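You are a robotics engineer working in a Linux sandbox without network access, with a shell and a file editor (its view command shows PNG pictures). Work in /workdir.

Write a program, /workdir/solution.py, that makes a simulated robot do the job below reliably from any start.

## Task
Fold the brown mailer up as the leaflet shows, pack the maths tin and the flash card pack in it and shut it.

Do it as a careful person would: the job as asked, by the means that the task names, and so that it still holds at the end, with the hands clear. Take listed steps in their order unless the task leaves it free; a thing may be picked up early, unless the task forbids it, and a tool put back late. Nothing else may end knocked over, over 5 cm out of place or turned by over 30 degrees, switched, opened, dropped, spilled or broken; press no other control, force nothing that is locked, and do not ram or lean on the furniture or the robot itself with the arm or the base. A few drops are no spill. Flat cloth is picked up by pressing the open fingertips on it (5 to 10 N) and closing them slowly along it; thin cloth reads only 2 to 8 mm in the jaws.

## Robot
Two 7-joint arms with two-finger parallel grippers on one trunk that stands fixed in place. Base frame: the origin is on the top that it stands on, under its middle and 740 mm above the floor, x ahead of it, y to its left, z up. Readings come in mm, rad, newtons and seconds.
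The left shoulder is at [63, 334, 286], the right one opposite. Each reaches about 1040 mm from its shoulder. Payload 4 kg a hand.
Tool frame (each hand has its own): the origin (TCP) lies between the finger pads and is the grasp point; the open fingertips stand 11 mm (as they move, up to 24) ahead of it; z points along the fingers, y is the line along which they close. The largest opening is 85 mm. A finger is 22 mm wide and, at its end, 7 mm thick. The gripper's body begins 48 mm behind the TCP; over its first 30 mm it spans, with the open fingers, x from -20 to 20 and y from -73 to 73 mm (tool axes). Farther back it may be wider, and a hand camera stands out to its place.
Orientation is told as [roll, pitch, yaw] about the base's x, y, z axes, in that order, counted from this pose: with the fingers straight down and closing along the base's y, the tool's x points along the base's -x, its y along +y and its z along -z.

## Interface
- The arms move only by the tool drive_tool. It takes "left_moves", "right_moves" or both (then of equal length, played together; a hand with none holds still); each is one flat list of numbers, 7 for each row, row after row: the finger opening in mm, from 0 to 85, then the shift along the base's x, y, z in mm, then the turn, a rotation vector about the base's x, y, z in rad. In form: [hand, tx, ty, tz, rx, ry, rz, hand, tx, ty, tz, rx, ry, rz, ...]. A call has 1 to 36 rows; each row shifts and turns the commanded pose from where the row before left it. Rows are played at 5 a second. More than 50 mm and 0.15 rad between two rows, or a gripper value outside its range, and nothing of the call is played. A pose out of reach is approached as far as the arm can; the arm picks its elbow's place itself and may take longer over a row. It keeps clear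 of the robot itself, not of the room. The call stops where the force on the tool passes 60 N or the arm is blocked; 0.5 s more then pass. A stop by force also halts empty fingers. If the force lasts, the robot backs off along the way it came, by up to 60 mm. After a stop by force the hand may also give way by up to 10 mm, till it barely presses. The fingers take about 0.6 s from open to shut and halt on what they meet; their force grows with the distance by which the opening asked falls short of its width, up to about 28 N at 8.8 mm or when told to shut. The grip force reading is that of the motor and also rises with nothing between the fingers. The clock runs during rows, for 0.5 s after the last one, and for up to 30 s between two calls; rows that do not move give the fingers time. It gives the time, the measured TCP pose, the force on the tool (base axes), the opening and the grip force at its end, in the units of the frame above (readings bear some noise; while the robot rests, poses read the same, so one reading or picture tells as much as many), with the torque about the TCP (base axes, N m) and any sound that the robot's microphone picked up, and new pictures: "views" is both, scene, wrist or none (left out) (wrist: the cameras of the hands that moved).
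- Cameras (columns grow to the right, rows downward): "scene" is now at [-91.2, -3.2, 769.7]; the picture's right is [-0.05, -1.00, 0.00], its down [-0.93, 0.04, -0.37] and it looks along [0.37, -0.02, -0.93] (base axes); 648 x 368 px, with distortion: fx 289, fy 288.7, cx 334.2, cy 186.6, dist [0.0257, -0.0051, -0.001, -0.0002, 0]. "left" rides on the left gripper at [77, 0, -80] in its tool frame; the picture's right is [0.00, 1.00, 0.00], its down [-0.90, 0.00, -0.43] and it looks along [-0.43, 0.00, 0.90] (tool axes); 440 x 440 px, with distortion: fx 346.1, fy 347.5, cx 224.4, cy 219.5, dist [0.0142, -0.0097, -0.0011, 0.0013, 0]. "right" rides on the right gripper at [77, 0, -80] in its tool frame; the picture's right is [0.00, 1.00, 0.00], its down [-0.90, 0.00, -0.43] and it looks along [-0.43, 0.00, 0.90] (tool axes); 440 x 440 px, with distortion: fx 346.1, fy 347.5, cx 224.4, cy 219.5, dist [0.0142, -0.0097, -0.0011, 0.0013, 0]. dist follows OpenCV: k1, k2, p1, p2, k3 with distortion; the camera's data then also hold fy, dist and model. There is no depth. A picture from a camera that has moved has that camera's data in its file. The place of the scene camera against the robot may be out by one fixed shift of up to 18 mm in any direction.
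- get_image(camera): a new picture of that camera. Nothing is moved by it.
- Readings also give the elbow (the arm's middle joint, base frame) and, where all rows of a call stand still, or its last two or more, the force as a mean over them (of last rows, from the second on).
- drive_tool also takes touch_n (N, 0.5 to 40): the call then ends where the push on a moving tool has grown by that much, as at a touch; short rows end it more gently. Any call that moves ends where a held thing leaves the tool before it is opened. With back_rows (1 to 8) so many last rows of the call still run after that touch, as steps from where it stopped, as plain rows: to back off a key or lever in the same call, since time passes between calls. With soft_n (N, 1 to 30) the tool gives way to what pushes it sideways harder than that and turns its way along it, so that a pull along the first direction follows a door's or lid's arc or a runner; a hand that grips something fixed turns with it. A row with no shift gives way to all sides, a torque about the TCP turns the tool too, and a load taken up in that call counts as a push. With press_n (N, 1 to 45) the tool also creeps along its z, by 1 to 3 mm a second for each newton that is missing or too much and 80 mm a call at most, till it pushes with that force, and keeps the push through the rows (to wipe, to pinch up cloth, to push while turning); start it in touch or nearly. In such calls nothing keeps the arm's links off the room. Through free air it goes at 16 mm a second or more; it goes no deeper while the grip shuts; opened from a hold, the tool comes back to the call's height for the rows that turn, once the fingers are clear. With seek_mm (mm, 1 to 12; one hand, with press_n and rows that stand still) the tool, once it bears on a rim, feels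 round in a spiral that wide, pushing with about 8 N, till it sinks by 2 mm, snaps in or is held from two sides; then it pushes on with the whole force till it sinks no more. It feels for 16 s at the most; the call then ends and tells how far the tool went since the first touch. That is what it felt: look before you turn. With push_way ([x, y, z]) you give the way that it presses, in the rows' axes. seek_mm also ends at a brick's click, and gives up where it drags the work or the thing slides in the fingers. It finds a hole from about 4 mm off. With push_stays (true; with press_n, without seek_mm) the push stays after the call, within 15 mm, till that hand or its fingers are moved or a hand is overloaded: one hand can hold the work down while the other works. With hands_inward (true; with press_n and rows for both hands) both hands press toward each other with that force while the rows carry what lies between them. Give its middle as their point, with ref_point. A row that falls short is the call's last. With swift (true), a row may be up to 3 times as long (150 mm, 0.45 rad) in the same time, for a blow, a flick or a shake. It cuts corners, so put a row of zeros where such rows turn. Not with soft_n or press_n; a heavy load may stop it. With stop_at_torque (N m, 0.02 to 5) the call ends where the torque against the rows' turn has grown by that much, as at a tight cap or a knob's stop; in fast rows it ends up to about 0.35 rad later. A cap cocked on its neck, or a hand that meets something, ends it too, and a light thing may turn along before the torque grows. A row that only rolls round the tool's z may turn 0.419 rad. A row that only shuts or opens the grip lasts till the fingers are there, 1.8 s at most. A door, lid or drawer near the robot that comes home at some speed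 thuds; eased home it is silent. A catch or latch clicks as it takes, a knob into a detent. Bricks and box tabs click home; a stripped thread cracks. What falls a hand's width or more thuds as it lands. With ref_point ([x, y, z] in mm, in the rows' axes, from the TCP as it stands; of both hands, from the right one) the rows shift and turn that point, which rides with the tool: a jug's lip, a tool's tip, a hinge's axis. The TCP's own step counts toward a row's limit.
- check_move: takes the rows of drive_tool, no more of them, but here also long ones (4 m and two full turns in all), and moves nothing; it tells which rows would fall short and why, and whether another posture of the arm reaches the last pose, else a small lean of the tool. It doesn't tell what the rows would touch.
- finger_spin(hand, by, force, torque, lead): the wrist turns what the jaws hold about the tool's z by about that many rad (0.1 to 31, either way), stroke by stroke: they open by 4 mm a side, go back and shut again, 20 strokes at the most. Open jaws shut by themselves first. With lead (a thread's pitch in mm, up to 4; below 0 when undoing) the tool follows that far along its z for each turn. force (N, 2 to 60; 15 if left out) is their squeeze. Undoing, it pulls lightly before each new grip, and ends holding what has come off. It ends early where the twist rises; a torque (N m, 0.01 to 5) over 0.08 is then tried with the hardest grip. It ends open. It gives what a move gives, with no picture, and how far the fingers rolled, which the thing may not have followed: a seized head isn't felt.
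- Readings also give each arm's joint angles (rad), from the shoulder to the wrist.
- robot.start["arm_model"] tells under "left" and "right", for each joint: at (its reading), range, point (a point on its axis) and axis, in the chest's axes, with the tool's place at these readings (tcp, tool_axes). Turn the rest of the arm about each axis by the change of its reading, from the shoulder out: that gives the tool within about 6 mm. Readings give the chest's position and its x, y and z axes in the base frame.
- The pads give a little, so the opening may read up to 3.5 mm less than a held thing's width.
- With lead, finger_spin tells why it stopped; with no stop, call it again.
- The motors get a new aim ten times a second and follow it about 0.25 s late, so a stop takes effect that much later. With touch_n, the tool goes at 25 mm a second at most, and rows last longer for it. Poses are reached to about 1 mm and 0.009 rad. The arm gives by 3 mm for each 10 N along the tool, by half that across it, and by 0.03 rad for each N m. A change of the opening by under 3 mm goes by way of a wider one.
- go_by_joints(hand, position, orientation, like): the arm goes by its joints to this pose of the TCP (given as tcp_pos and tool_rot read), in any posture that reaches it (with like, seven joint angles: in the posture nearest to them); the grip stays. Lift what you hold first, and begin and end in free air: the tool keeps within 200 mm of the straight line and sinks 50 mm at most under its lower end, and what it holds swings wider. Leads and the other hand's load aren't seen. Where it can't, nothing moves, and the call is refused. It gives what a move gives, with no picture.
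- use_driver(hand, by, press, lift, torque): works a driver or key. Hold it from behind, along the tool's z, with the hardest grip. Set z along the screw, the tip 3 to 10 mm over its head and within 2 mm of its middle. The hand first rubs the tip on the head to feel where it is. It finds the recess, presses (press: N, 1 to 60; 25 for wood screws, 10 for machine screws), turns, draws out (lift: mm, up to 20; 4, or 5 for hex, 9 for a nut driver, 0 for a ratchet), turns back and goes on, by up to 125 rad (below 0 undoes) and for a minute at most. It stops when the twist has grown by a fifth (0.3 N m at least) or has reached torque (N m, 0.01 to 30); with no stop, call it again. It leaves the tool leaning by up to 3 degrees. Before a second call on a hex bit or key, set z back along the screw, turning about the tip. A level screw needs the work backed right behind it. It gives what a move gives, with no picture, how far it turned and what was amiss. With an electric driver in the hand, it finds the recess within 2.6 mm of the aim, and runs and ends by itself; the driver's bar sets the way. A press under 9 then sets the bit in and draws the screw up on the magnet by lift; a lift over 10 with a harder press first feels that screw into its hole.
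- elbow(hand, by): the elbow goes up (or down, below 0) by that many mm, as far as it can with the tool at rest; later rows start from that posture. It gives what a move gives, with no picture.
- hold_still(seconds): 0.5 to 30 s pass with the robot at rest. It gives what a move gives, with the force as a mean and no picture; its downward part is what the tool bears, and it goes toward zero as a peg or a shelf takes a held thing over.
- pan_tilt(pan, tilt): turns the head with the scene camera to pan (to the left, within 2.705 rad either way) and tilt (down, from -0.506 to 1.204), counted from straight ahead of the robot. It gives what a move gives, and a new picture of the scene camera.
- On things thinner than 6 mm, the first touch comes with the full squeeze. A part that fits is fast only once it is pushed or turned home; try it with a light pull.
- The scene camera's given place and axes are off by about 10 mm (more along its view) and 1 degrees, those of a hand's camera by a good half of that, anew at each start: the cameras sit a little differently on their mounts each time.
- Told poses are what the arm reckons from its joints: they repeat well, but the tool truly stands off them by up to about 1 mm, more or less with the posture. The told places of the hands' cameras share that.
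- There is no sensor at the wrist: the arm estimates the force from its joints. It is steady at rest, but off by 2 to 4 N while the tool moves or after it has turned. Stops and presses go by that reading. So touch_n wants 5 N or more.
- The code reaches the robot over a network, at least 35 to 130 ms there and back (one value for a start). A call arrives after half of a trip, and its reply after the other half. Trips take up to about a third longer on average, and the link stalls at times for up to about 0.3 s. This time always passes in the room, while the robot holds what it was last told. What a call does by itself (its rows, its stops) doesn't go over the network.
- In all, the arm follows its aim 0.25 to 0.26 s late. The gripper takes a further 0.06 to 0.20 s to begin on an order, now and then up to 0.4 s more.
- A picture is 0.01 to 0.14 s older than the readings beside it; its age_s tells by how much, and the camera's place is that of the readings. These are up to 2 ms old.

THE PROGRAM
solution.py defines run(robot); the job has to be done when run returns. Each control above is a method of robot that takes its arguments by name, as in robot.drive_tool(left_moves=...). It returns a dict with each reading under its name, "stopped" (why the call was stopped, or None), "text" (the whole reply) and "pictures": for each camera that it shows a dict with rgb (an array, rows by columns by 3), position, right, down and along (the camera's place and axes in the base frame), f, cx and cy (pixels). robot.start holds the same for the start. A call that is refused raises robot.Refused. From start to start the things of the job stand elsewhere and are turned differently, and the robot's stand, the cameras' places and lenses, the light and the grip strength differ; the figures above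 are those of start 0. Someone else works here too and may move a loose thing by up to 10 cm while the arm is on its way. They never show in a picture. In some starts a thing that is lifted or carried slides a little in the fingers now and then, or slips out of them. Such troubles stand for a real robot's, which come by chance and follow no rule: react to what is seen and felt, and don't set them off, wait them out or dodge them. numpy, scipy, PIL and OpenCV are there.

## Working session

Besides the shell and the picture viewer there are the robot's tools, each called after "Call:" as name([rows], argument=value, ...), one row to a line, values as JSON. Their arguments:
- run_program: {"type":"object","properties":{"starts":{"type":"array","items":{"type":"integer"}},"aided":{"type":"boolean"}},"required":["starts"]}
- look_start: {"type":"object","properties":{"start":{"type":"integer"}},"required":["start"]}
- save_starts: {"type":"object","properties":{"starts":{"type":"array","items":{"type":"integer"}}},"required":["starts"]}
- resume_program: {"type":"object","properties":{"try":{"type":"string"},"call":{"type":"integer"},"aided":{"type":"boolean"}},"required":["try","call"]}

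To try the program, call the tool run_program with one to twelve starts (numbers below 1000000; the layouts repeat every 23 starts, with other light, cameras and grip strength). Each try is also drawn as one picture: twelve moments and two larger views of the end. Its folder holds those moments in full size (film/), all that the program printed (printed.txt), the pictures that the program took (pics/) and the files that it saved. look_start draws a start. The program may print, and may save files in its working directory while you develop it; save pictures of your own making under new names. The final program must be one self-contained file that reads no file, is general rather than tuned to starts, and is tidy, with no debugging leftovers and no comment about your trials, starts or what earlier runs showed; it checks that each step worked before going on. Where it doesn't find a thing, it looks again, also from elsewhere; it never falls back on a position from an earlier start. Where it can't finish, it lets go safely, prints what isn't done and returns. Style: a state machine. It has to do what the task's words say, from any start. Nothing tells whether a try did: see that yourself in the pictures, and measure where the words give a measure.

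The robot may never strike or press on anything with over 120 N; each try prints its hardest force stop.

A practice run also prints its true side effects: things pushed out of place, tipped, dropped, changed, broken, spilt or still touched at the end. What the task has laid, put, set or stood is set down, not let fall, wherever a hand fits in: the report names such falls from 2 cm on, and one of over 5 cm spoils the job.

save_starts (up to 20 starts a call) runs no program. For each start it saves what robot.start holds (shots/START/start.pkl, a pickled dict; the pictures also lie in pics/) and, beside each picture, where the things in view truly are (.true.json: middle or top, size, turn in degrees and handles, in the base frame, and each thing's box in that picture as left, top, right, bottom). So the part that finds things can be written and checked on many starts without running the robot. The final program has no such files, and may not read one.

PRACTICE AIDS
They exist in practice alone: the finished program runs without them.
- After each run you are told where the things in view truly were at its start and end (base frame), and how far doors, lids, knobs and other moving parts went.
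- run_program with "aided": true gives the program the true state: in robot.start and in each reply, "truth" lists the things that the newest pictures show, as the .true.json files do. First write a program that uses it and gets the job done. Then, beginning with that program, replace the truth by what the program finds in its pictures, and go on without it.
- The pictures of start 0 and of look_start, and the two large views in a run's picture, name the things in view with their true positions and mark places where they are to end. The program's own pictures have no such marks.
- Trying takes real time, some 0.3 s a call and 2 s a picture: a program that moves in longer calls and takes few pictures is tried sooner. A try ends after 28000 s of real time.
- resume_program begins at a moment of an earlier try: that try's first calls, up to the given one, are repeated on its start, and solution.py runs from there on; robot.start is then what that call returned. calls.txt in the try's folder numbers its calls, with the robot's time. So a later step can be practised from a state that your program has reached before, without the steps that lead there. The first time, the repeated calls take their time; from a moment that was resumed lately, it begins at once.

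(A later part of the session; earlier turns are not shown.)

```bash
cd /workdir; cat -n src/f_job.py | sed -n 1,420p
```

```text
     1	
     2	
     3	# ---------------------------------------------------------------- hand poses on the mailer
     4	
     5	def rest_pose(side):
     6	    return Pose([330, 650 * side, 280], aim(50 * side), 85)
     7	
     8	
     9	def ready_pose(side):
    10	    """Clear of the mailer, with the hand's camera on it."""
    11	    return Pose([390, 220 * side, 210], aim(55 * side, 55 * side, 30), 85)
    12	
    13	
    14	def with_front(box, pose, angle):
    15	    """A pose that rides with the front wall as that is raised by an angle."""
    16	    return pose.swung(box.point([HALF_DEPTH, 0, CARD / 2]), box.axes[:, 1], -angle)
    17	
    18	
    19	def front_pinch(box, side, angle, opening, height=33):
    20	    v, lean = (70, 0) if side == LEFT else (-75, 8)
    21	    return with_front(box, box.hand([HALF_DEPTH, v, height], aim(-90, -90, lean), opening), angle - 90)
    22	
    23	
    24	def tipped(box, pose, side, angle):
    25	    """A pose that rides with the blank as one side of it is lifted off the table."""
    26	    return pose.swung(box.point([0, -240 * side, 0]), box.axes[:, 0], side * angle)
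    27	
    28	
    29	def side_grip(box, side, out, z, lean, opening):
    30	    """Fingers closing across a side wall, the inner one `out` mm outside its crease."""
    31	    return box.hand([0, side * (HALF_WIDTH + out), z], aim(0, 90 * side, lean), opening, (0, side * opening / 2))
    32	
    33	
    34	def lid_frame(box, back=85, fold=0):
    35	    """On the lid's crease: x out of the lid's inner face, z along the lid."""
    36	    return Frame(box.point([-HALF_DEPTH - WALL * cos(back), 0, CARD / 2 + WALL * sin(back)]),
    37	                 box.axes @ about(Y, back - 90 + fold))
    38	
    39	
    40	def wing_grip(lid, side, ahead, out, opening, along=72):
    41	    """Fingers closing across a folded wing, the inner one `out` mm outside its crease."""
    42	    return eased(lid.hand([ahead, side * (LID_HALF_WIDTH + out), along], aim(90 * side, 90 * side, 45),
    43	                          opening, (0, side * opening / 2)), side)
    44	
    45	
    46	def corner_grip(box, fold, opening, lean, tuck=103):
    47	    """Open fingers astride the tuck flap's crease, one on the lid and one on the flap."""
    48	    lid = lid_frame(Frame.level(0, 0, 0), 88, fold)
    49	    along_lid = lid.axes[:, 2]
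    50	    along_tuck = about(Y, tuck) @ along_lid
    51	    corner = lid.point([0, 0, LID_DEPTH]) + 2 * unit(along_lid - along_tuck)
    52	    on_lid, on_tuck = np.linalg.lstsq(np.array([along_lid, along_tuck]).T, opening * about(Y, lean) @ X, rcond=None)[0]
    53	    return box.hand(corner + (on_tuck * along_tuck - on_lid * along_lid) / 2, aim(90, 0, lean), opening)
    54	
    55	
    56	# Where the mailer stands for each step (x, y, yaw), so that both hands reach it.
    57	STATIONS = {
    58	    "back": (268, 4, 55), "handover": (240, 0, 0),
    59	    ("ears", RIGHT): (250, -10, 30), ("ears", LEFT): (255, 10, -25),
    60	    ("roll", RIGHT): (230, -10, 15), ("roll", LEFT): (230, 10, -15),
    61	    ("wing", RIGHT): (240, 0, 35), ("wing", LEFT): (240, 0, -35),
    62	}
    63	
    64	
    65	def wall_shapes(side):
    66	    """A side wall raised but straight, sprung back from being rolled, and rolled."""
    67	    return [{("outer", side): outer, ("top", side): top, ("inner", side): inner}
    68	            for outer, top, inner in ((22, 0, 0), (42, 0, 0), (46, 25, 20), (20, 52, 58), (35, 52, 58), (50, 50, 60),
    69	                                      (88, 72, 82), (90, 81, 98))]
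    70	
    71	
    72	# The lid untouched, sprung back from being lowered, and tucked in.
    73	LID_SHAPES = [{"lid": lid, "tuck": tuck}
    74	              for lid, tuck in ((0, 0), (0, 52), (12, 52), (24, 52), (36, 52), (48, 52), (72, 100), (82, 94), (92, 88))]
    75	
    76	
    77	# ---------------------------------------------------------------- the job
    78	
    79	class Job:
    80	    """The steps of the job, and what is known of the things."""
    81	
    82	    def __init__(self, robot):
    83	        self.rig, self.mailer, self.table = Rig(robot), Mailer(), None
    84	        self.tin = Item("maths tin", (150, 54, 17), tin_colour, packing_lean=8)
    85	        self.cards = Item("flash card pack", (90, 56, 18), pack_colour, packing_lean=16)
    86	        self.items = (self.tin, self.cards)
    87	        self.folds = {name: 0 for name in Mailer.PANELS if name != "base"}
    88	        self.holder = None  # the hand that has the front wall
    89	        self.carried = None
    90	        self.doubts = []  # what to check if the present step breaks off
    91	
    92	    # ---- looking
    93	
    94	    def views(self, *sides):
    95	        return [self.rig.view(name) for name in ("scene", *(HAND[side] for side in sides))]
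    96	
    97	    def look(self, *sides, check=()):
    98	        """Find the mailer, its folds near the angles in `folds`.
    99	
   100	        Each entry of `check` is a fold that may stand at any angle, or a list of shapes to choose from.
   101	        """
   102	        mailer, views = self.mailer, self.views(*sides)
   103	
   104	        def settle(start, shape=()):
   105	            folds = {**self.folds, **dict(shape)}
   106	            mailer.put(start)
   107	            mailer.state.update(folds)
   108	            play = {"x": 8, "y": 8, "yaw": 3, **{name: 5 if angle else 1.5 for name, angle in folds.items()}}
   109	            return fit(mailer, views, play, spans=(24, 12, 6, 4, 3)), dict(mailer.state)
   110	
   111	        def surprise(state):
   112	            return max(abs(state[name] - self.folds[name]) for name in shapes[0])
   113	
   114	        def score(state):
   115	            mailer.state.update(state)
   116	            return sum(view.agreement(mailer) for view in views) - 2 * surprise(state)
   117	
   118	        expected = mailer.frame
   119	        share, found = settle(expected)
   120	        if share < 0.6:
   121	            mailer.put(expected)
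   122	            mailer.state.update(self.folds)
   123	            search(mailer, views[:1], 160, range(-60, 61, 4))
   124	            share, found = settle(mailer.frame)
   125	        for doubt in check:
   126	            frame = mailer.frame
   127	            shapes = doubt if isinstance(doubt, list) else [{doubt: angle} for angle in range(0, 121, 10)]
   128	            if surprise(max([found, *({**found, **shape} for shape in shapes)], key=score)) > 12:
   129	                likely = sorted(shapes, key=lambda shape: score({**found, **shape}))[-4:]
   130	                share, found = max((settle(frame, shape) for shape in likely), key=lambda result: score(result[1]))
   131	                self.folds.update({name: found[name] for name in shapes[0]})
   132	            mailer.state.update(found)
   133	        require(share > 0.45, "the mailer is not to be seen in the shape that it should have")
   134	        return mailer.frame
   135	
   136	    def find(self, item):
   137	        """Look for an item all over the table, from more places for as long as it isn't found."""
   138	        rig, views = self.rig, []
   139	        for side in HAND:
   140	            rig.swing(side, rest_pose(side))
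   141	        for places in ([(330, 330, 0), (300, 70, 0)], [(200, 620, 60)], [(480, 500, 0), (330, 230, 20)]):
   142	            for side in HAND:
   143	                for x, y, heading in places:
   144	                    rig.swing(side, Pose([x, y * side, 330], aim(heading * side), 85))
   145	                    views.append(rig.view(HAND[side]))
   146	                rig.swing(side, rest_pose(side))
   147	            item.put(lifted(item.frame, 0))
   148	            if self.spot(item, views + self.views(), 700):
   149	                return
   150	        raise Setback(f"the {item.name} is not to be found")
   151	
   152	    def spot(self, item, views, reach):
   153	        """Place an item by the views; tells whether they show it."""
   154	        before = dict(item.state)
   155	
   156	        def settle(start, **play):
   157	            item.state.update(start)
   158	            search(item, views, 40, range(-30, 31, 6))
   159	            share = fit(item, views, {"x": 6, "y": 6, "yaw": 6, **play}, spans=(20, 10, 6, 6))
   160	            return sum(view.agreement(item) for view in views), share, dict(item.state)
   161	
   162	        search(item, views, reach, [0] if item.state["pitch"] else range(-90, 90, 15))
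   163	        rough = dict(item.state)
   164	        fits = [settle(rough)]
   165	        if len(views) > 2 and self.rolled(LEFT) and self.beyond_box(item) < 90:
   166	            # It may have fallen into the box, or lean on a wall.
   167	            fits += [settle({**rough, "z": z, "pitch": pitch}, z=15, pitch=15)
   168	                     for z, pitch in ((12, 0), (32, 25), (32, -25), (45, 50), (45, -50), (65, 0))]
   169	        _, share, item.state = max(fits, key=lambda found: found[0])
   170	        seen = share > 0.4 and max(view.agreement(item) for view in views) > 400
   171	        if not seen:
   172	            item.state = before
   173	        return seen
   174	
   175	    def slid(self, item, side):
   176	        """How far along its length an item lies from where it should, as the hand right over it sees."""
   177	        view, frame = self.rig.view(HAND[side]), item.frame
   178	
   179	        def agreement(slide):
   180	            item.state.update(zip("xyz", frame.point(slide * X)))
   181	            return view.agreement(item) - 10 * abs(slide)
   182	
   183	        slide = max(range(-80, 81, 2), key=agreement)
   184	        there = agreement(slide) > 0.4 * (view.silhouette(item) > view.hidden).sum()
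   185	        item.state.update(zip("xyz", frame.origin))
   186	        require(there, f"the {item.name} is not under the hand")
   187	        return slide
   188	
   189	    def beyond_box(self, item):
   190	        """How far the item's middle lies outside the walls."""
   191	        return (np.abs(self.mailer.frame.local(item.frame.origin)[:2]) - (HALF_DEPTH, HALF_WIDTH)).max()
   192	
   193	    # ---- moving the hands and the mailer
   194	
   195	    def stand_ready(self, *sides):
   196	        rig = self.rig
   197	        for side in sorted(sides, key=lambda s: s * rig.told[s].place[1]):
   198	            pose = ready_pose(side)
   199	            if rig.told[side].place[2] < 200:
   200	                rig.go(side, pose)
   201	            rig.swing(side, pose)
   202	            if rig.told[side].opening < 85:
   203	                rig.grip(side, 85)
   204	
   205	    def let_go(self):
   206	        """Open both hands and draw them back out of the work."""
   207	        rig = self.rig
   208	        if self.holder:
   209	            self.holder, self.folds["front"] = None, 84 if any(map(self.rolled, HAND)) else 48
   210	        if self.folds["lid"] < 65:
   211	            self.folds["tuck"] = min(self.folds["tuck"], 52)
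   212	        for side in HAND:
   213	            pose = rig.told[side].grip(min(max(rig.width(side), 0) + 25, 85))
   214	            back = eased(pose.moved(-90 * pose.axes[:, 2]), side)
   215	            for way in ([pose] * 3, [back], [eased(back.raised(max(280 - back.place[2], 0)), side)]):
   216	                try:
   217	                    rig.go(side, *way, step=20)
   218	                except (Setback, rig.robot.Refused):
   219	                    continue
   220	
   221	    def take_stock(self):
   222	        """After a setback, see how the mailer stands."""
   223	        if self.table:
   224	            self.stand_ready(LEFT, RIGHT)
   225	            self.look(LEFT, RIGHT, check=[*self.doubts, "back", "front", *self.doubts])
   226	        if self.carried:
   227	            self.find(self.carried)
   228	            self.carried = None
   229	
   230	    def station(self, name):
   231	        x, y, yaw = STATIONS[name]
   232	        return Frame.level(x if name == "back" else np.clip(self.table.edge - 70, x - 25, x), y, yaw)
   233	
   234	    def slide(self, side, name):
   235	        """Slide the mailer to a station with the hand that holds it."""
   236	        box, goal = self.mailer.frame, self.station(name)
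   237	        way = [box.take_along(self.rig.told[side], box.toward(goal, share)) for share in (0.25, 0.5, 0.75, 1)]
   238	        self.rig.go(side, *way, step=25, turn=6)
   239	        self.mailer.put(goal)
   240	        require(self.rig.width(side) > 1.2, "the mailer has slipped out of the fingers")
   241	
   242	    def hold_front(self, side, name):
   243	        """Have the mailer at a station, its front wall upright between one hand's fingers."""
   244	        rig = self.rig
   245	        if self.holder == side:
   246	            self.slide(side, name)
   247	            return self.look(-side)
   248	        box, other = self.mailer.frame, self.holder
   249	        angle = 90 if other else self.folds["front"]
   250	        rig.go(side, front_pinch(box, side, angle, 46, 110))
   251	        box = self.look()
   252	        rig.go(side, front_pinch(box, side, angle, 46, 90), front_pinch(box, side, angle, 46),
   253	               front_pinch(box, side, angle, 0), step=20, rest=3)
   254	        require(1.2 < rig.width(side) < 7, "the front wall is not between the fingers")
   255	        self.holder = side
   256	        if other:
   257	            rig.grip(other, 40)
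   258	            rig.go(other, rig.told[other].raised(90))
   259	            self.stand_ready(other)
   260	        leaning = max(angle, 62)  # upright, the wrist could come too near the shoulder on the way
   261	        rig.go(side, front_pinch(box, side, leaning, 0))
   262	        self.slide(side, name)
   263	        box = self.mailer.frame
   264	        rig.go(side, front_pinch(box, side, (leaning + 90) / 2, 0), front_pinch(box, side, 90, 0),
   265	               front_pinch(box, side, 90, 0, 30), step=20)
   266	        self.folds["front"] = 90
   267	        return self.look(-side)
   268	
   269	    # ---- the steps
   270	
   271	    def survey(self):
   272	        """Find the things, and learn from the flat blank how the cameras really sit."""
   273	        rig, mailer = self.rig, self.mailer
   274	        for side in sorted(HAND, key=lambda s: s * rig.told[s].place[1]):
   275	            rig.swing(side, rest_pose(side))
   276	        rig.take(rig.robot.pan_tilt(pan=0, tilt=1.2))
   277	        views = self.views()
   278	        mailer.put(Frame.level(220, 0, 0))
   279	        search(mailer, views, 400, range(-180, 180, 4))
   280	        require(fit(mailer, views, {"x": 10, "y": 10, "yaw": 4}) > 0.2, "the mailer is not to be found")
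   281	        for side in HAND:
   282	            for heading in (70 * side, 0, -70 * side):
   283	                above = mailer.frame.point([10, 0, 320]) + 70 * about(Z, heading) @ X
   284	                rig.swing(side, Pose(above, aim(heading), 85))
   285	                views.append(rig.view(HAND[side]))
   286	            rig.go(side, Pose([290, 520 * side, 300], aim(30 * side), 85))
   287	            views.append(rig.view(HAND[side]))
   288	            rig.swing(side, rest_pose(side))
   289	        share = fit(mailer, views, {"x": 25, "y": 25, "yaw": 4}, rig.cameras.values(), spans=(40, 20, 10, 5, 3, 3))
   290	        require(share > 0.72, "the pictures of the blank do not agree")
   291	        for item in self.items:
   292	            item.put(Frame.level(220, 0, 0))
   293	            if not self.spot(item, views, 700):
   294	                self.find(item)
   295	        self.table = Table(views, [mailer, *self.items])
   296	
   297	    def clear_room(self):
   298	        """Set the items aside where the blank and the fingers would sweep them along."""
   299	        blank, swept = Mailer(), []
   300	        stops = [self.mailer.frame, self.station("back"), self.station(("ears", LEFT))]
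   301	        for a, b in zip(stops, stops[1:]):
   302	            for share in np.linspace(0, 1, 20):
   303	                blank.put(a.toward(b, share))
   304	                swept += blank.slabs()
   305	        for side in HAND:
   306	            swept.append(self.station(("ears", side)).point([(-20, 0, 0), (20, 0, 0), (0, 295 * side, 0)]))
   307	        for item, other in 2 * [self.items] + 2 * [self.items[::-1]]:
   308	            if (self.table.footprint(item.slabs(), 0) & self.table.footprint(swept, 10)).any():
   309	                # Failing a way out of the sweep, it goes to a spot from which the other hand can take it on.
   310	                self.shift(item, lambda: itertools.chain.from_iterable(
   311	                    self.way_aside(item, self.table.footprint(area, 20) | self.table.footprint(other.slabs(), 40), TRUNK)
   312	                    for area in (swept, self.mailer.slabs())))
   313	
   314	    def raise_front(self):
   315	        """One hand holds the base down; the other scoops the front wall up with its fingertips."""
   316	        rig = self.rig
   317	        self.stand_ready(LEFT, RIGHT)
   318	        box = self.look(LEFT, RIGHT, check=["front"])
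   319	        if self.folds["front"] > 37:
   320	            return
   321	        side = LEFT if box.origin[1] > -10 else RIGHT
   322	
   323	        def press(spot, z):
   324	            return eased(box.hand([*spot, z], aim(-90 * side, -90 * side, 14), 0), -side)
   325	
   326	        def scoop(finger, out, z, yaw, roll, lean):
   327	            axes = about(Z, -side * yaw) @ about(Y, lean) @ about(X, -side * roll) @ aim(0)
   328	            place = [HALF_DEPTH + out, side * (12 - 33.5 * finger), z]
   329	            return eased(box.hand(place, axes, 60, (-11, 33.5 * side * finger)), side)
   330	
   331	        def arc(angle, radius=51):
   332	            return scoop(-1, radius * cos(angle), radius * sin(angle), 0, 0, 35)
   333	
   334	        scooping = np.vstack([TRUNK, hand_balls(scoop(1, 56, 0, 4, 4, -1)), hand_balls(arc(102))])
   335	        spot = max(((u, v * side) for u in (-5, 5, 15) for v in (-30, 10, 50, -60, -85)),
   336	                   key=lambda spot: min(8, *(gap(hand_balls(press(spot, z)), others)
   337	                                             for z, others in ((0, scooping), (50, TRUNK), (100, TRUNK)))))
   338	        rig.go(-side, press(spot, 100), press(spot, 12))
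   339	        before, box = box, self.look()
   340	        require(np.linalg.norm(box.origin - before.origin) < 15, "the mailer has been moved")
   341	        rig.go(-side, press(spot, -3), step=4, rest=2)
   342	        rig.go(-side, press(spot, -3 - 0.3 * np.clip(28 - rig.force(-side)[2], 0, 15)))
   343	        rig.go(side, scoop(1, 72, 80, 4, -0.7, -1))
   344	        box = self.look(side)
   345	        # The first finger wedges the edge up, so that the second gets under it.
   346	        rig.go(side, *(scoop(1, 72, z, 4, -0.7, -1) for z in (30, 6)))
   347	        over_edge = scoop(1, 72, 0, 4, -0.7, -1).place[0] > self.table.edge
   348	        rig.go(side, *(scoop(1, out, 0.5 if over_edge else -1, 4, -0.7, -1) for out in (70, 56)), step=3, rest=1)
   349	        rig.go(side, scoop(1, 55.5, 6, 4, 5, -1), scoop(1, 54, 12, 4, 10, -1), scoop(1, 54, 12, 0, 10, -1),
   350	               *(scoop(-1, 54 - lean / 8, 0.3 + 22 * sin(lean), -4, 10 - lean / 3.5, lean) for lean in range(0, 36, 7)),
   351	               step=4, turn=4.2)
   352	        rig.go(side, arc(30), step=4)
   353	        rig.go(side, *map(arc, (45, 60, 75, 90, 102, 80, 60, 45, 35)), arc(30, 90), arc(50, 150), step=12)
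   354	        rig.go(-side, press(spot, 110))
   355	        self.stand_ready(LEFT, RIGHT)
   356	        self.folds["front"] = 46
   357	        self.look(LEFT, RIGHT, check=["front"])
   358	        require(self.folds["front"] > 37, "the front wall has not come up")
   359	
   360	    def raise_back(self):
   361	        """The right hand gets under the lid and creases the back wall well past upright."""
   362	        rig = self.rig
   363	        self.stand_ready(RIGHT)
   364	        box = self.hold_front(LEFT, "back")
   365	        held, flat = rig.told[LEFT], self.folds["back"] < 20
   366	
   367	        def under(angle, radius, v, lean):
   368	            place = [-HALF_DEPTH - radius * cos(angle) - 8 * sin(angle), v, radius * sin(angle) + 3 - 5 * cos(angle)]
   369	            return eased(box.hand(place, aim(50, -130, lean), 0), RIGHT)
   370	
   371	        def outside(distance, ahead, height):
   372	            return under(0, 170, -75, 61).moved(distance * about(Z, box.yaw - 130) @ X + [ahead, 0, height])
   373	
   374	        rig.move({LEFT: [tipped(box, held, RIGHT, 11 * flat)],
   375	                  RIGHT: [outside(60, 60, 90), outside(55, 0, 24)]}, turn=7)
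   376	        rig.go(RIGHT, outside(0, 0, 24), step=15)
   377	        if flat:
   378	            def press(z):
   379	                return box.hand([20, 40, z], aim(-90, 0, 12), 0)
   380	
   381	            free = with_front(box, held, -40).grip(50)
   382	            rig.go(LEFT, held, with_front(box, held, -20), free.grip(0), free, free, free.moved(-60 * free.axes[:, 2]),
   383	                   step=20, turn=6)
   384	            self.holder, self.folds["front"] = None, 48
   385	            rig.go(LEFT, press(90), press(20))
   386	            rig.go(LEFT, press(-3), step=5)
   387	            rig.go(RIGHT, under(30, 170, -75, 68), under(60, 170, -70, 66), under(90, 160, -55, 60), step=20)
   388	            rig.go(RIGHT, under(60, 170, -70, 66), under(25, 170, -75, 68), step=25)
   389	            rig.go(LEFT, press(90))
   390	            self.folds["back"] = 33
   391	            self.look(check=["back"])
   392	            require(self.folds["back"] >= 20, "the back wall has stayed flat")
   393	            box = self.hold_front(LEFT, "back")
   394	            held = rig.told[LEFT]
   395	        rig.go(RIGHT, under(60, 150, -70, 66), under(80, 110, -45, 60), under(95, 52, 0, 56), step=20)
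   396	        # The left hand leans the front wall out of the lid's way and back.
   397	        for stroke, rest in ((((115, 50, 30), (140, 36, 48)), 20),
   398	                             (((120, 48, 35), (100, 56, 15), (80, 62, 0), (62, 66, 0)), 0)):
   399	            rig.move({LEFT: [with_front(box, held, -away) for _, _, away in stroke],
   400	                      RIGHT: [under(angle, 52, 0, lean) for angle, lean, _ in stroke]}, step=10, turn=6, rest=rest)
   401	        self.folds["back"] = 68
   402	        rig.go(RIGHT, box.hand([-150, -200, 60], aim(50, -130, 65), 0),
   403	               box.hand([-100, -280, 160], aim(0, -105, 30), 0))
   404	        self.stand_ready(RIGHT)
   405	        self.look(RIGHT, check=["back"])
   406	        require(self.mailer.state["back"] > 55, "the back wall has sprung back")
   407	
   408	    def fold_ears(self, side):
   409	        """Push both ears of one side in past square with the shut fingers."""
   410	        rig = self.rig
   411	        if self.holder == side:
   412	            self.slide(side, "handover")
   413	        box = self.hold_front(-side, ("ears", side))
   414	        ears = {("front ear", side): HALF_DEPTH, ("back ear", side): -75}
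   415	        self.doubts = list(ears)
   416	        for name, u in ears.items():
   417	            def push(angle, radius=42, above=0):
   418	                swivel = np.clip((angle - 30) / 60, 0, 1) * (u < 0)  # keeps the hand off the lid's wing
   419	                heading = side * (90 - 45 * swivel)
   420	                place = [u - np.sign(u) * radius * sin(angle), side * (101 + radius * cos(angle)),
```

```bash
cd /workdir; cat -n src/f_job.py | sed -n 420,812p
```

```text
   420	                place = [u - np.sign(u) * radius * sin(angle), side * (101 + radius * cos(angle)),
   421	                         28 + 1.2 * (abs(u) - HALF_DEPTH) * max(sin(angle), 0) + above]
   422	                return eased(box.hand(place, aim(heading, heading, 38 - 12 * swivel), 0), side)
   423	
   424	            if self.folds[name] < 65:
   425	                rig.go(side, push(-25, 110, 50), push(-30, 80), push(-45))
   426	                rig.go(side, *map(push, (0, 30, 60, 90, 115, 135)), step=12, rest=9)
   427	                self.folds[name] = 82
   428	                rig.go(side, *map(push, (115, 90, 60, 35)), push(30, 90), step=15)
   429	        rig.go(side, eased(box.hand([30, 230 * side, 110], aim(90 * side, 90 * side, 30), 0), side))
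   430	        self.stand_ready(side)
   431	        self.look(side, check=ears)
   432	        require(min(self.folds[name] for name in ears) >= 65, "an ear has sprung back")
   433	
   434	    def raise_side(self, side):
   435	        """Tip the mailer, get the shut fingers under one side flap and crease it upward."""
   436	        rig, wall = self.rig, ("outer", side)
   437	        box = self.mailer.frame if self.holder == -side else self.hold_front(-side, ("ears", side))
   438	        held, self.doubts = rig.told[-side], [wall]
   439	
   440	        def under(out, z):
   441	            return eased(box.hand([0, side * (HALF_WIDTH + out), z], aim(90 * side, 90 * side, 42), 0), side)
   442	
   443	        def arc(angle, radius=102):
   444	            return under(radius * cos(angle), radius * sin(angle))
   445	
   446	        rig.go(side, under(170, 70))
   447	        rig.move({-side: [tipped(box, held, side, 8)], side: [under(165, 10)]}, turn=3.5)
   448	        rig.go(side, under(106, 10), step=15)
   449	        rig.go(-side, held, step=15, turn=3)
   450	        rig.go(side, *map(arc, (20, 40, 60, 80)), step=15, rest=6)
   451	        self.folds[wall] = 38
   452	        rig.go(side, arc(60), arc(35), arc(25, 160), under(165, 140), step=20)
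   453	        self.stand_ready(side)
   454	        self.look(side, check=[wall])
   455	        require(self.folds[wall] > 25, "a side wall has stayed flat")
   456	
   457	    def rolled(self, side):
   458	        return self.folds["outer", side] > 76
   459	
   460	    def roll_wall(self, side):
   461	        """Roll a side wall over its ears and press it down till its two tabs click into their slots."""
   462	        rig, self.doubts = self.rig, [wall_shapes(side)]
   463	        box = self.hold_front(side, ("roll", side))
   464	        self.hold_ears_down(-side, box)
   465	        rig.grip(side, 40)
   466	        rig.go(side, rig.told[side].raised(100), box.hand([40, 200 * side, 170], aim(45 * side), 85))
   467	        box = self.look(side, check=["back"])
   468	        require(self.mailer.state["back"] > 78, "the back wall is not held upright")
   469	        if self.rolled(side):
   470	            rig.go(side, eased(side_grip(box, side, -62, 140, 0, 80), side), side_grip(box, side, -62, 80, 0, 80))
   471	            rig.go(side, side_grip(box, side, -62, 24, 0, 80), side_grip(box, side, -33, 18, -2, 36), step=10)
   472	        else:
   473	            self.wipe_over(side, box)
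   474	        self.squeeze(side, box)
   475	        self.folds.update({**wall_shapes(side)[-1], "front": 86, ("front ear", side): 90, ("back ear", side): 90})
   476	        box = self.look(side, check=self.doubts)
   477	        require(self.rolled(side), "a side wall has come undone")
   478	        self.press_wall(side, box, 0)
   479	        require(rig.clicks >= 2 * sum(map(self.rolled, HAND)), "the tabs have not clicked home")
   480	        self.holder = None
   481	        rig.move({s: [rig.told[s].moved(box.axes @ shift) for shift in ((5, 0, 60), (40, 0, 110))] for s in HAND})
   482	        self.stand_ready(LEFT, RIGHT)
   483	
   484	    def hold_ears_down(self, side, box):
   485	        """Keep the front and back walls upright, so that their ears leave room for the wall that goes over them."""
   486	        rig, back = self.rig, np.clip(self.mailer.state["back"], 58, 80)
   487	
   488	        def on_ears(angle, above=0, ahead=0):
   489	            rear = 29 * sin(angle) - 58 * cos(angle) - HALF_DEPTH
   490	            place = [rear + ahead, 108 * side, 29 * cos(angle) + 58 * sin(angle) - 2 + above]
   491	            opening = min(31 - rear, 85)
   492	            return box.hand(place, aim(90 * side), opening, (0, -side * (opening / 2 + 3.5)))
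   493	
   494	        rig.go(side, on_ears(back, 105, 40))
   495	        if self.rolled(side):
   496	            self.press_wall(side, box, 90 * side)
   497	        else:
   498	            rig.go(side, on_ears(back, 75), on_ears(back, 14))
   499	            rig.go(side, *map(on_ears, np.linspace(back, 88, 3)), step=3)
   500	        self.folds["back"] = 87
   501	
   502	    def press_wall(self, side, box, heading):
   503	        for heights, step in (([100, 76], 30), ([58.5], 4)):
   504	            self.rig.go(side, *(box.hand([5, 103 * side, z], aim(heading), 0) for z in heights), step=step)
   505	
   506	    def wipe_over(self, side, box):
   507	        """Stand a side wall up and wipe the inner wall down inside it."""
   508	        rig = self.rig
   509	
   510	        def way(*points):
   511	            return [side_grip(box, side, *point) for point in points]
   512	
   513	        if self.folds["top", side] < 35:
   514	            raising = way((150, 130, 25, 20), (142, 20, 25, 20), (112, 24, 25, 20), (95, 60, 25, 50), (70, 88, 25, 50),
   515	                          (40, 106, 25, 50), (10, 112, 25, 50))
   516	            bending = way((-12, 104, 25, 50), (-28, 90, 22, 50))
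   517	        else:  # creased already: the outer finger does the raising
   518	            raising = way((70, 170, 40, 85), (40, 90, 55, 85), (0, 92, 55, 85), (-17, 107, 55, 85), (-32, 115, 55, 85))
   519	            bending = way((-48, 117, 55, 85), (-48, 92, 38, 68))
   520	        rig.go(side, *(eased(pose, side) for pose in raising[:2]))
   521	        rig.go(side, *(eased(pose, side) for pose in raising[2:]), step=15)
   522	        rig.go(side, *bending, *way((-38, 68, 18, 48), (-36, 52, 12, 42), (-34, 36, 6, 38), (-33, 16, -2, 36)),
   523	               step=6, turn=4)
   524	
   525	    def squeeze(self, side, box):
   526	        """Lift the tabs across the floor to their slots, and stroke the wall downward to draw them in."""
   527	        rig = self.rig
   528	
   529	        def astride(z, opening, lean=0):
   530	            return side_grip(box, side, -3 - opening / 2, z, lean, opening)
   531	
   532	        for point in ((-27, 18, -2, 29), (-20, 21, 1, 22), (-13, 23, 4, 14)):
   533	            rig.go(side, side_grip(box, side, *point), step=4, turn=1.5, rest=1)
   534	        for _ in range(4):
   535	            rig.go(side, astride(23, 0, 2), rest=3)
   536	            if rig.width(side) > 11.5:  # the tabs have stuck on the floor
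   537	                rig.go(side, *(astride(23, 0, lean) for lean in (8, 8, 0)), turn=2, rest=2)
   538	            if rig.width(side) <= 11.5:
   539	                break
   540	            rig.grip(side, rig.width(side) + 3.5)
   541	        require(6 < rig.width(side) <= 11.5, "an inner wall has not come down over the ears")
   542	        if self.folds["top", side] >= 35:  # rolled a second time, the wall has too much spring for the stroke alone
   543	            rig.go(side, astride(21, 7.5))
   544	            self.press_across(-side, box)
   545	        rig.go(side, *(astride(z, 4) for z in (21, -3, 4)), step=1.5)
   546	        rig.go(side, astride(6, 30), astride(6, 30), astride(20, 50))
   547	        rig.go(side, side_grip(box, side, -46, 26, 0, 85), side_grip(box, side, -66, 30, 0, 85), step=10)
   548	        rig.go(side, rig.told[side].raised(95), step=25)
   549	
   550	    def press_across(self, side, box):
   551	        """Reach across the box and press down the wall that the other hand holds."""
   552	        def on_wall(z, away=0):
   553	            return box.hand([48, (away - 108) * side, z], aim(55 * side, 55 * side, 68), 0)
   554	
   555	        self.rig.go(side, self.rig.told[side].raised(50), on_wall(115, 120), on_wall(82, 60), on_wall(82), step=25)
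   556	        self.rig.go(side, on_wall(58.5), step=4, rest=10)
   557	        self.rig.go(side, on_wall(82), on_wall(82, 60), on_wall(115, 120), step=25)
   558	
   559	    def obstacles(self, item, side, fixed):
   560	        """What a hand has to keep clear of, with the other arm at rest."""
   561	        other, idle = self.cards if item is self.tin else self.tin, rest_pose(-side)
   562	        elbow = shoulder(-side) + 420 * unit(unit((idle.wrist - shoulder(-side)) * [1, 1, 0]) + 3 * Z)
   563	        return np.vstack([fixed, rod(shoulder(-side), elbow, 70), hand_balls(idle), other.balls(other.frame)])
   564	
   565	    def holds(self, item, fixed):
   566	        around = {side: self.obstacles(item, side, fixed) for side in HAND}
   567	        return [hold for hold in Hold.all(item)
   568	                if all(hold.allows(pose, around[hold.side]) for pose in [hold.at(item.frame),
   569	                                                                         *hold.approach(item.frame)[1:]])]
   570	
   571	    def way_aside(self, item, taken, fixed):
   572	        """Ways to a free spot, first to those from which the item can go straight into the box."""
   573	        holds, spots = self.holds(item, fixed), self.table.spots(item, taken)
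   574	        packing = [hold for hold in Hold.all(item) if hold.fits_box and hold.lean >= 0]
   575	        around = {side: self.obstacles(item, side, fixed) for side in HAND}
   576	
   577	        def handy(spot):
   578	            return any(np.linalg.norm(pose.wrist - shoulder(hold.side)) > WRIST_RANGE[0] + 8
   579	                       and hold.allows(pose, around[hold.side])
   580	                       for hold in packing if hold.side * spot.origin[1] > 0 for pose in [hold.at(spot)])
   581	
   582	        start = lifted(item.frame, 35)
   583	        for route in [], *([Frame(start.origin + 150 * about(Z, way) @ X, start.axes)] for way in (0, 60, -60)):
   584	            for choice in filter(handy, spots), spots:
   585	                for spot, hold in itertools.product(choice, holds[:10]):
   586	                    if hold.allows(hold.at(spot), around[hold.side]):
   587	                        yield hold, hold.carry([start, *route, lifted(spot, 35)], around[hold.side]), spot
   588	
   589	    def way_in(self, item, level):
   590	        """Ways into the box, over a side wall; failing those, to a handier spot."""
   591	        box, beyond = self.mailer.frame, self.beyond_box(item)
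   592	        walls = np.vstack([TRUNK, self.mailer.balls(np.clip(beyond / 7 - 15, -15, 12))])
   593	        side = np.sign(box.local(item.frame.origin)[1])
   594	        route = [box.point([u, v * side, 85]) for u, v in ((60, 190), (6, 110), (5, 0)) if v < max(beyond + 110, 1)]
   595	        for hold in self.holds(item, walls):
   596	            if hold.fits_box:
   597	                yaw = box.yaw - 90 * hold.side - hold.heading
   598	                stops = [lifted(item.frame, 35 if beyond > 220 else 85), *(Frame(place, about(Z, yaw)) for place in route)]
   599	                if beyond > 80 or abs(wrap(yaw - item.frame.yaw)) < 90:
   600	                    yield hold, hold.carry(stops, TRUNK), Frame(box.point([2, 0, level]), about(Z, yaw))
   601	        other = self.cards if item is self.tin else self.tin
   602	        if beyond > 0:
   603	            yield from self.way_aside(item, self.table.footprint(self.mailer.slabs() + other.slabs(), 30), walls)
   604	
   605	    def shift(self, item, ways):
   606	        """Pick an item up and set it down, by the first of `ways()` that the arm can go."""
   607	        rig = self.rig
   608	        hold, way, goal = self.reach_for(item, ways)
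   609	        side, grasp, self.carried = hold.side, hold.at(item.frame), item
   610	        rig.go(side, hold.approach(item.frame)[-1], step=20)
   611	        require(abs(self.slid(item, side)) < 12, f"the {item.name} has been moved")
   612	        rig.go(side, grasp, grasp.grip(way[0].opening), step=15, rest=3)
   613	        require(abs(rig.width(side) - item.size[1]) < 6, f"the {item.name} is not between the fingers")
   614	        require(abs(self.slid(item, side)) < 12, f"the {item.name} has been moved")
   615	        rig.go(side, *way, step=25, laden=True)
   616	        require(abs(rig.width(side) - item.size[1]) < 6, f"the {item.name} has slipped out of the fingers")
   617	        item.put(hold.held(rig.told[side]))
   618	        down = hold.at(goal, way[0].opening).moved(-self.slid(item, side) * goal.axes[:, 0])
   619	        rig.go(side, down.raised(way[-1].place[2] - down.place[2]), down.raised(12), step=20, laden=True)
   620	        rig.go(side, down, step=5, laden=True)
   621	        item.put(goal)
   622	        rig.grip(side, item.size[1] + 14)
   623	        rig.go(side, rig.told[side].raised(40), eased(rig.told[side].raised(120), side), step=25)
   624	        seen = self.spot(item, [rig.view(HAND[side])], 60)
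   625	        self.leave(side)
   626	        require(seen, f"the {item.name} is not where it was set down")
   627	        self.carried = None
   628	
   629	    def reach_for(self, item, ways):
   630	        """Hover over an item, and choose the way anew for as long as the item turns out to lie elsewhere."""
   631	        for _ in range(4):
   632	            hold, way, goal = self.hover(item, ways())
   633	            planned = item.frame
   634	            seen = self.spot(item, self.views(hold.side), 140)
   635	            moved = np.linalg.norm(item.frame.origin - planned.origin)
   636	            if seen and moved < 10 and abs(wrap(item.frame.yaw - planned.yaw)) < 6:
   637	                return hold, way, goal
   638	            self.leave(hold.side)
   639	            if not seen:
   640	                self.find(item)
   641	        raise Setback(f"the {item.name} is not where it was seen")
   642	
   643	    def hover(self, item, ways):
   644	        """Bring a hand over an item, for the first way that proves to be in reach."""
   645	        rig = self.rig
   646	        for hold, way, goal in itertools.islice((choice for choice in ways if choice[1]), 12):
   647	            high, near, low = hold.approach(item.frame)
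   648	            try:
   649	                rig.swing(-hold.side, rest_pose(-hold.side))
   650	                rig.swing(hold.side, high)
   651	            except rig.robot.Refused:
   652	                continue
   653	            if rig.can_go(hold.side, [near, low, hold.at(item.frame), *way, hold.at(goal)]):
   654	                rig.go(hold.side, near)
   655	                return hold, way, goal
   656	        raise Setback(f"no hand can move the {item.name}")
   657	
   658	    def leave(self, side):
   659	        pose = self.rig.told[side]
   660	        self.rig.go(side, eased(pose.moved([40, 0, max(260 - pose.place[2], 0)]), side).grip(85))
   661	
   662	    def room_around(self, item):
   663	        """The least distance from an item to the walls and the lid, below zero where it sticks out."""
   664	        corners = self.mailer.frame.local(item.slabs()[0].reshape(-1, 3))
   665	        return ((HALF_DEPTH, LID_HALF_WIDTH, WALL) - np.abs(corners)).min()
   666	
   667	    def pack(self, item):
   668	        """Lay the tin on the floor of the box and the cards on the tin, clear of where the lid's flaps go."""
   669	        level = CARD if item is self.tin else CARD + self.tin.size[2]
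   670	        for _ in range(3):
   671	            self.look()
   672	            if self.room_around(item) > -5 and not any(way for _, way, _ in self.way_in(item, level)):
   673	                return
   674	            self.shift(item, lambda: self.way_in(item, level))
   675	            if self.room_around(item) > 11:
   676	                return
   677	        require(self.room_around(item) > -5, f"the {item.name} is not in the box")
   678	
   679	    def fold_wing(self, side):
   680	        """One hand holds the lid by its tuck flap; the other wipes a wing round and squeezes it flat."""
   681	        rig, self.doubts = self.rig, [LID_SHAPES, ("wing", side)]
   682	        if self.folds["tuck"] > 25 and self.folds["wing", side] > 90:
   683	            return
   684	        self.stand_ready(LEFT, RIGHT)
   685	        lid = lid_frame(self.look(LEFT, RIGHT))
   686	
   687	        def on_tuck(along, opening):
   688	            return lid.hand([0, -5 * side, along], aim(90 * side), opening)
   689	
   690	        rig.go(-side, Pose([350, -150 * side, 320], aim(20 * side), 50), on_tuck(230, 50))
   691	        lid = lid_frame(self.look(side))
   692	        rig.go(-side, on_tuck(215, 50), on_tuck(140, 50), on_tuck(140, 0), step=25, rest=3)
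   693	        require(1.2 < rig.width(-side) < 7, "the tuck flap is not between the fingers")
   694	        self.slide(-side, ("wing", side))
   695	        lid = lid_frame(self.look(side))
   696	
   697	        def way(*points):
   698	            return [wing_grip(lid, side, *point) for point in points]
   699	
   700	        rig.go(side, *way((20, 100, 48, 110), (-25, 90, 48, 90), (-25, 33, 48)))
   701	        rig.go(side, *way((10, 31, 48), (28, 19, 48), (38, 0, 48), (36, -15, 42), (28, -25, 33), (16, -28, 21)), step=5)
   702	        rig.go(side, *way((1.5, -28, 0)), step=6, rest=30)
   703	        require(5 < rig.width(side) < 12, "a wing has not come round")
   704	        self.folds["wing", side] = 101
   705	        if side == LEFT:
   706	            self.fold_tuck(lid)
   707	        rig.go(side, *way((20, -26, 26), (36, -15, 44), (38, 20, 48), (38, 80, 48, 110)), step=15)
   708	        if side == RIGHT:
   709	            rig.grip(LEFT, 50)
   710	            rig.go(LEFT, rig.told[LEFT].raised(80), Pose([350, 150, 320], aim(-20), 85))
   711	
   712	    def fold_tuck(self, lid):
   713	        """With the lid held by its wing, crease the tuck flap just square, as its spring keeps the lid shut."""
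   714	        rig = self.rig
   715	
   716	        def way(opening, *points):
   717	            return [lid.hand([ahead, 5, along], aim(90, 180, 8), opening, (0, opening / 2)) for ahead, along in points]
   718	
   719	        rig.grip(RIGHT, 30)
   720	        rig.go(RIGHT, rig.told[RIGHT].raised(65), *way(0, (-22, 205), (-22, 205), (-18, 172)), step=25)
   721	        rig.go(RIGHT, *way(0, (10, 170), (28, 158), (39, 140), (41, 126)), step=8)
   722	        rig.go(RIGHT, *way(0, (39, 145), (30, 180)), *way(44, (30, 180)), step=12, rest=2)
   723	        rig.go(RIGHT, *way(44, (36, 152)), *way(43, (40, 135)), *way(41, (39, 122)), step=6)
   724	        self.folds["tuck"] = 98
   725	
   726	    def lift_lid(self):
   727	        """Stand a lid that has sprung back upright by its left wing, and take the tuck flap anew."""
   728	        rig, box = self.rig, self.look(LEFT, RIGHT)
   729	        lid, upright = lid_frame(box, self.mailer.state["back"], self.mailer.state["lid"]), lid_frame(box)
   730	        rig.go(LEFT, *(wing_grip(lid, LEFT, 66, *point) for point in ((90, 85, 110), (30, 85), (-24, 85))), step=20)
   731	        rig.go(LEFT, *(wing_grip(frame, LEFT, 44, -24, 45) for frame in (lid, lid, lid, upright)), step=8, turn=3)
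   732	        self.folds["lid"] = 0
   733	        upright = lid_frame(self.look(RIGHT))
   734	        self.fold_tuck(upright)
   735	        rig.go(LEFT, *(wing_grip(upright, LEFT, 62, *point) for point in ((-24, 75), (-24, 75), (80, 75, 110))), step=15)
   736	
   737	    def shut(self):
   738	        """The right hand steers the tuck flap in and presses the lid home; the left one backs the box."""
   739	        rig, ajar, self.doubts = self.rig, self.folds["lid"] > 65, [LID_SHAPES]
   740	        if not ajar and self.folds["tuck"] < 90:
   741	            self.lift_lid()
   742	        box = self.look()
   743	
   744	        def behind(u, z):
   745	            return box.hand([u, 5, z], aim(180, 180, 3), 70)
   746	
   747	        def on_lid(fold, lean):
   748	            return box.hand(box.local(lid_frame(box, 88, fold).point([-2, 0, 102])), aim(90, 0, lean), 46, (0, -25))
   749	
   750	        if ajar:
   751	            rig.go(RIGHT, on_lid(66, 10).raised(70), on_lid(66, 10))
   752	        else:
   753	            lowering = (0, 42, -12), (15, 42, -2), (30, 43, 10), (45, 44, 22)
   754	            rig.go(RIGHT, *(corner_grip(box, *point) for point in lowering), step=8, turn=3.5)
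   755	            self.folds["lid"] = 45
   756	        clear = min(box.local(self.look().origin)[0] - 94, -100)  # the box may have slid back
   757	        rig.go(LEFT, *(box.hand([-20, 230, 170], aim(heading), 70) for heading in (20, -60, -130)),
   758	               box.hand([-95, 110, 170], aim(-160), 70), behind(clear, 130), behind(clear, 40))
   759	        rig.go(LEFT, behind(-82, 40), step=6)
   760	        for fold, lean in () if ajar else ((54, 28), (62, 33), (68, 36), (74, 38)):
   761	            rig.go(RIGHT, corner_grip(box, fold, 46, lean), step=6, turn=3.5)
   762	            require(rig.force(RIGHT)[2] < 20, "the lid has caught on a wall")
   763	        self.folds.update({**LID_SHAPES[-1], "back": 87})
   764	        rig.go(RIGHT, on_lid(77, 10), on_lid(84, -8), on_lid(91, -8), step=5, turn=3.5, rest=2)
   765	        rig.move({RIGHT: [rig.told[RIGHT].raised(100)], LEFT: [behind(-100, 60), behind(-100, 200)]})
   766	        self.stand_ready(RIGHT, LEFT)
   767	        self.look(LEFT, RIGHT, check=[LID_SHAPES, *map(wall_shapes, HAND)])
   768	        require(self.mailer.state["lid"] + self.mailer.state["back"] > 171, "the lid has not stayed shut")
   769	        require(all(map(self.rolled, HAND)), "a side wall has come undone")
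   770	
   771	
   772	# ---------------------------------------------------------------- the state machine
   773	
   774	TRIES = 4
   775	
   776	STATES = {  # state: (step, next state)
   777	    "find the things": (Job.survey, "make room"),
   778	    "make room": (Job.clear_room, "raise the front wall"),
   779	    "raise the front wall": (Job.raise_front, "raise the back wall"),
   780	    "raise the back wall": (Job.raise_back, "fold the right ears"),
   781	    "fold the right ears": (lambda job: job.fold_ears(RIGHT), "raise the right wall"),
   782	    "raise the right wall": (lambda job: job.raise_side(RIGHT), "fold the left ears"),
   783	    "fold the left ears": (lambda job: job.fold_ears(LEFT), "raise the left wall"),
   784	    "raise the left wall": (lambda job: job.raise_side(LEFT), "roll the right wall"),
   785	    "roll the right wall": (lambda job: job.roll_wall(RIGHT), "roll the left wall"),
   786	    "roll the left wall": (lambda job: job.roll_wall(LEFT), "pack the maths tin"),
   787	    "pack the maths tin": (lambda job: job.pack(job.tin), "pack the flash cards"),
   788	    "pack the flash cards": (lambda job: job.pack(job.cards), "fold the right wing"),
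   789	    "fold the right wing": (lambda job: job.fold_wing(RIGHT), "fold the left wing and the tuck flap"),
   790	    "fold the left wing and the tuck flap": (lambda job: job.fold_wing(LEFT), "shut the lid"),
   791	    "shut the lid": (Job.shut, "done"),
   792	}
   793	
   794	
   795	def run(robot):
   796	    job, state, setbacks = Job(robot), "find the things", 0
   797	    while state != "done":
   798	        step, following = STATES[state]
   799	        try:
   800	            if setbacks:
   801	                job.take_stock()
   802	            step(job)
   803	            state, setbacks, job.doubts = following, 0, []
   804	        except (Setback, robot.Refused) as problem:
   805	            print(f"Could not {state}: {problem}")
   806	            job.let_go()
   807	            setbacks += 1
   808	            if setbacks == TRIES:
   809	                names = list(STATES)
   810	                print("Not done:", ", ".join(names[names.index(state):]))
   811	                return
   812	    print("The mailer is folded, packed and shut.")
```

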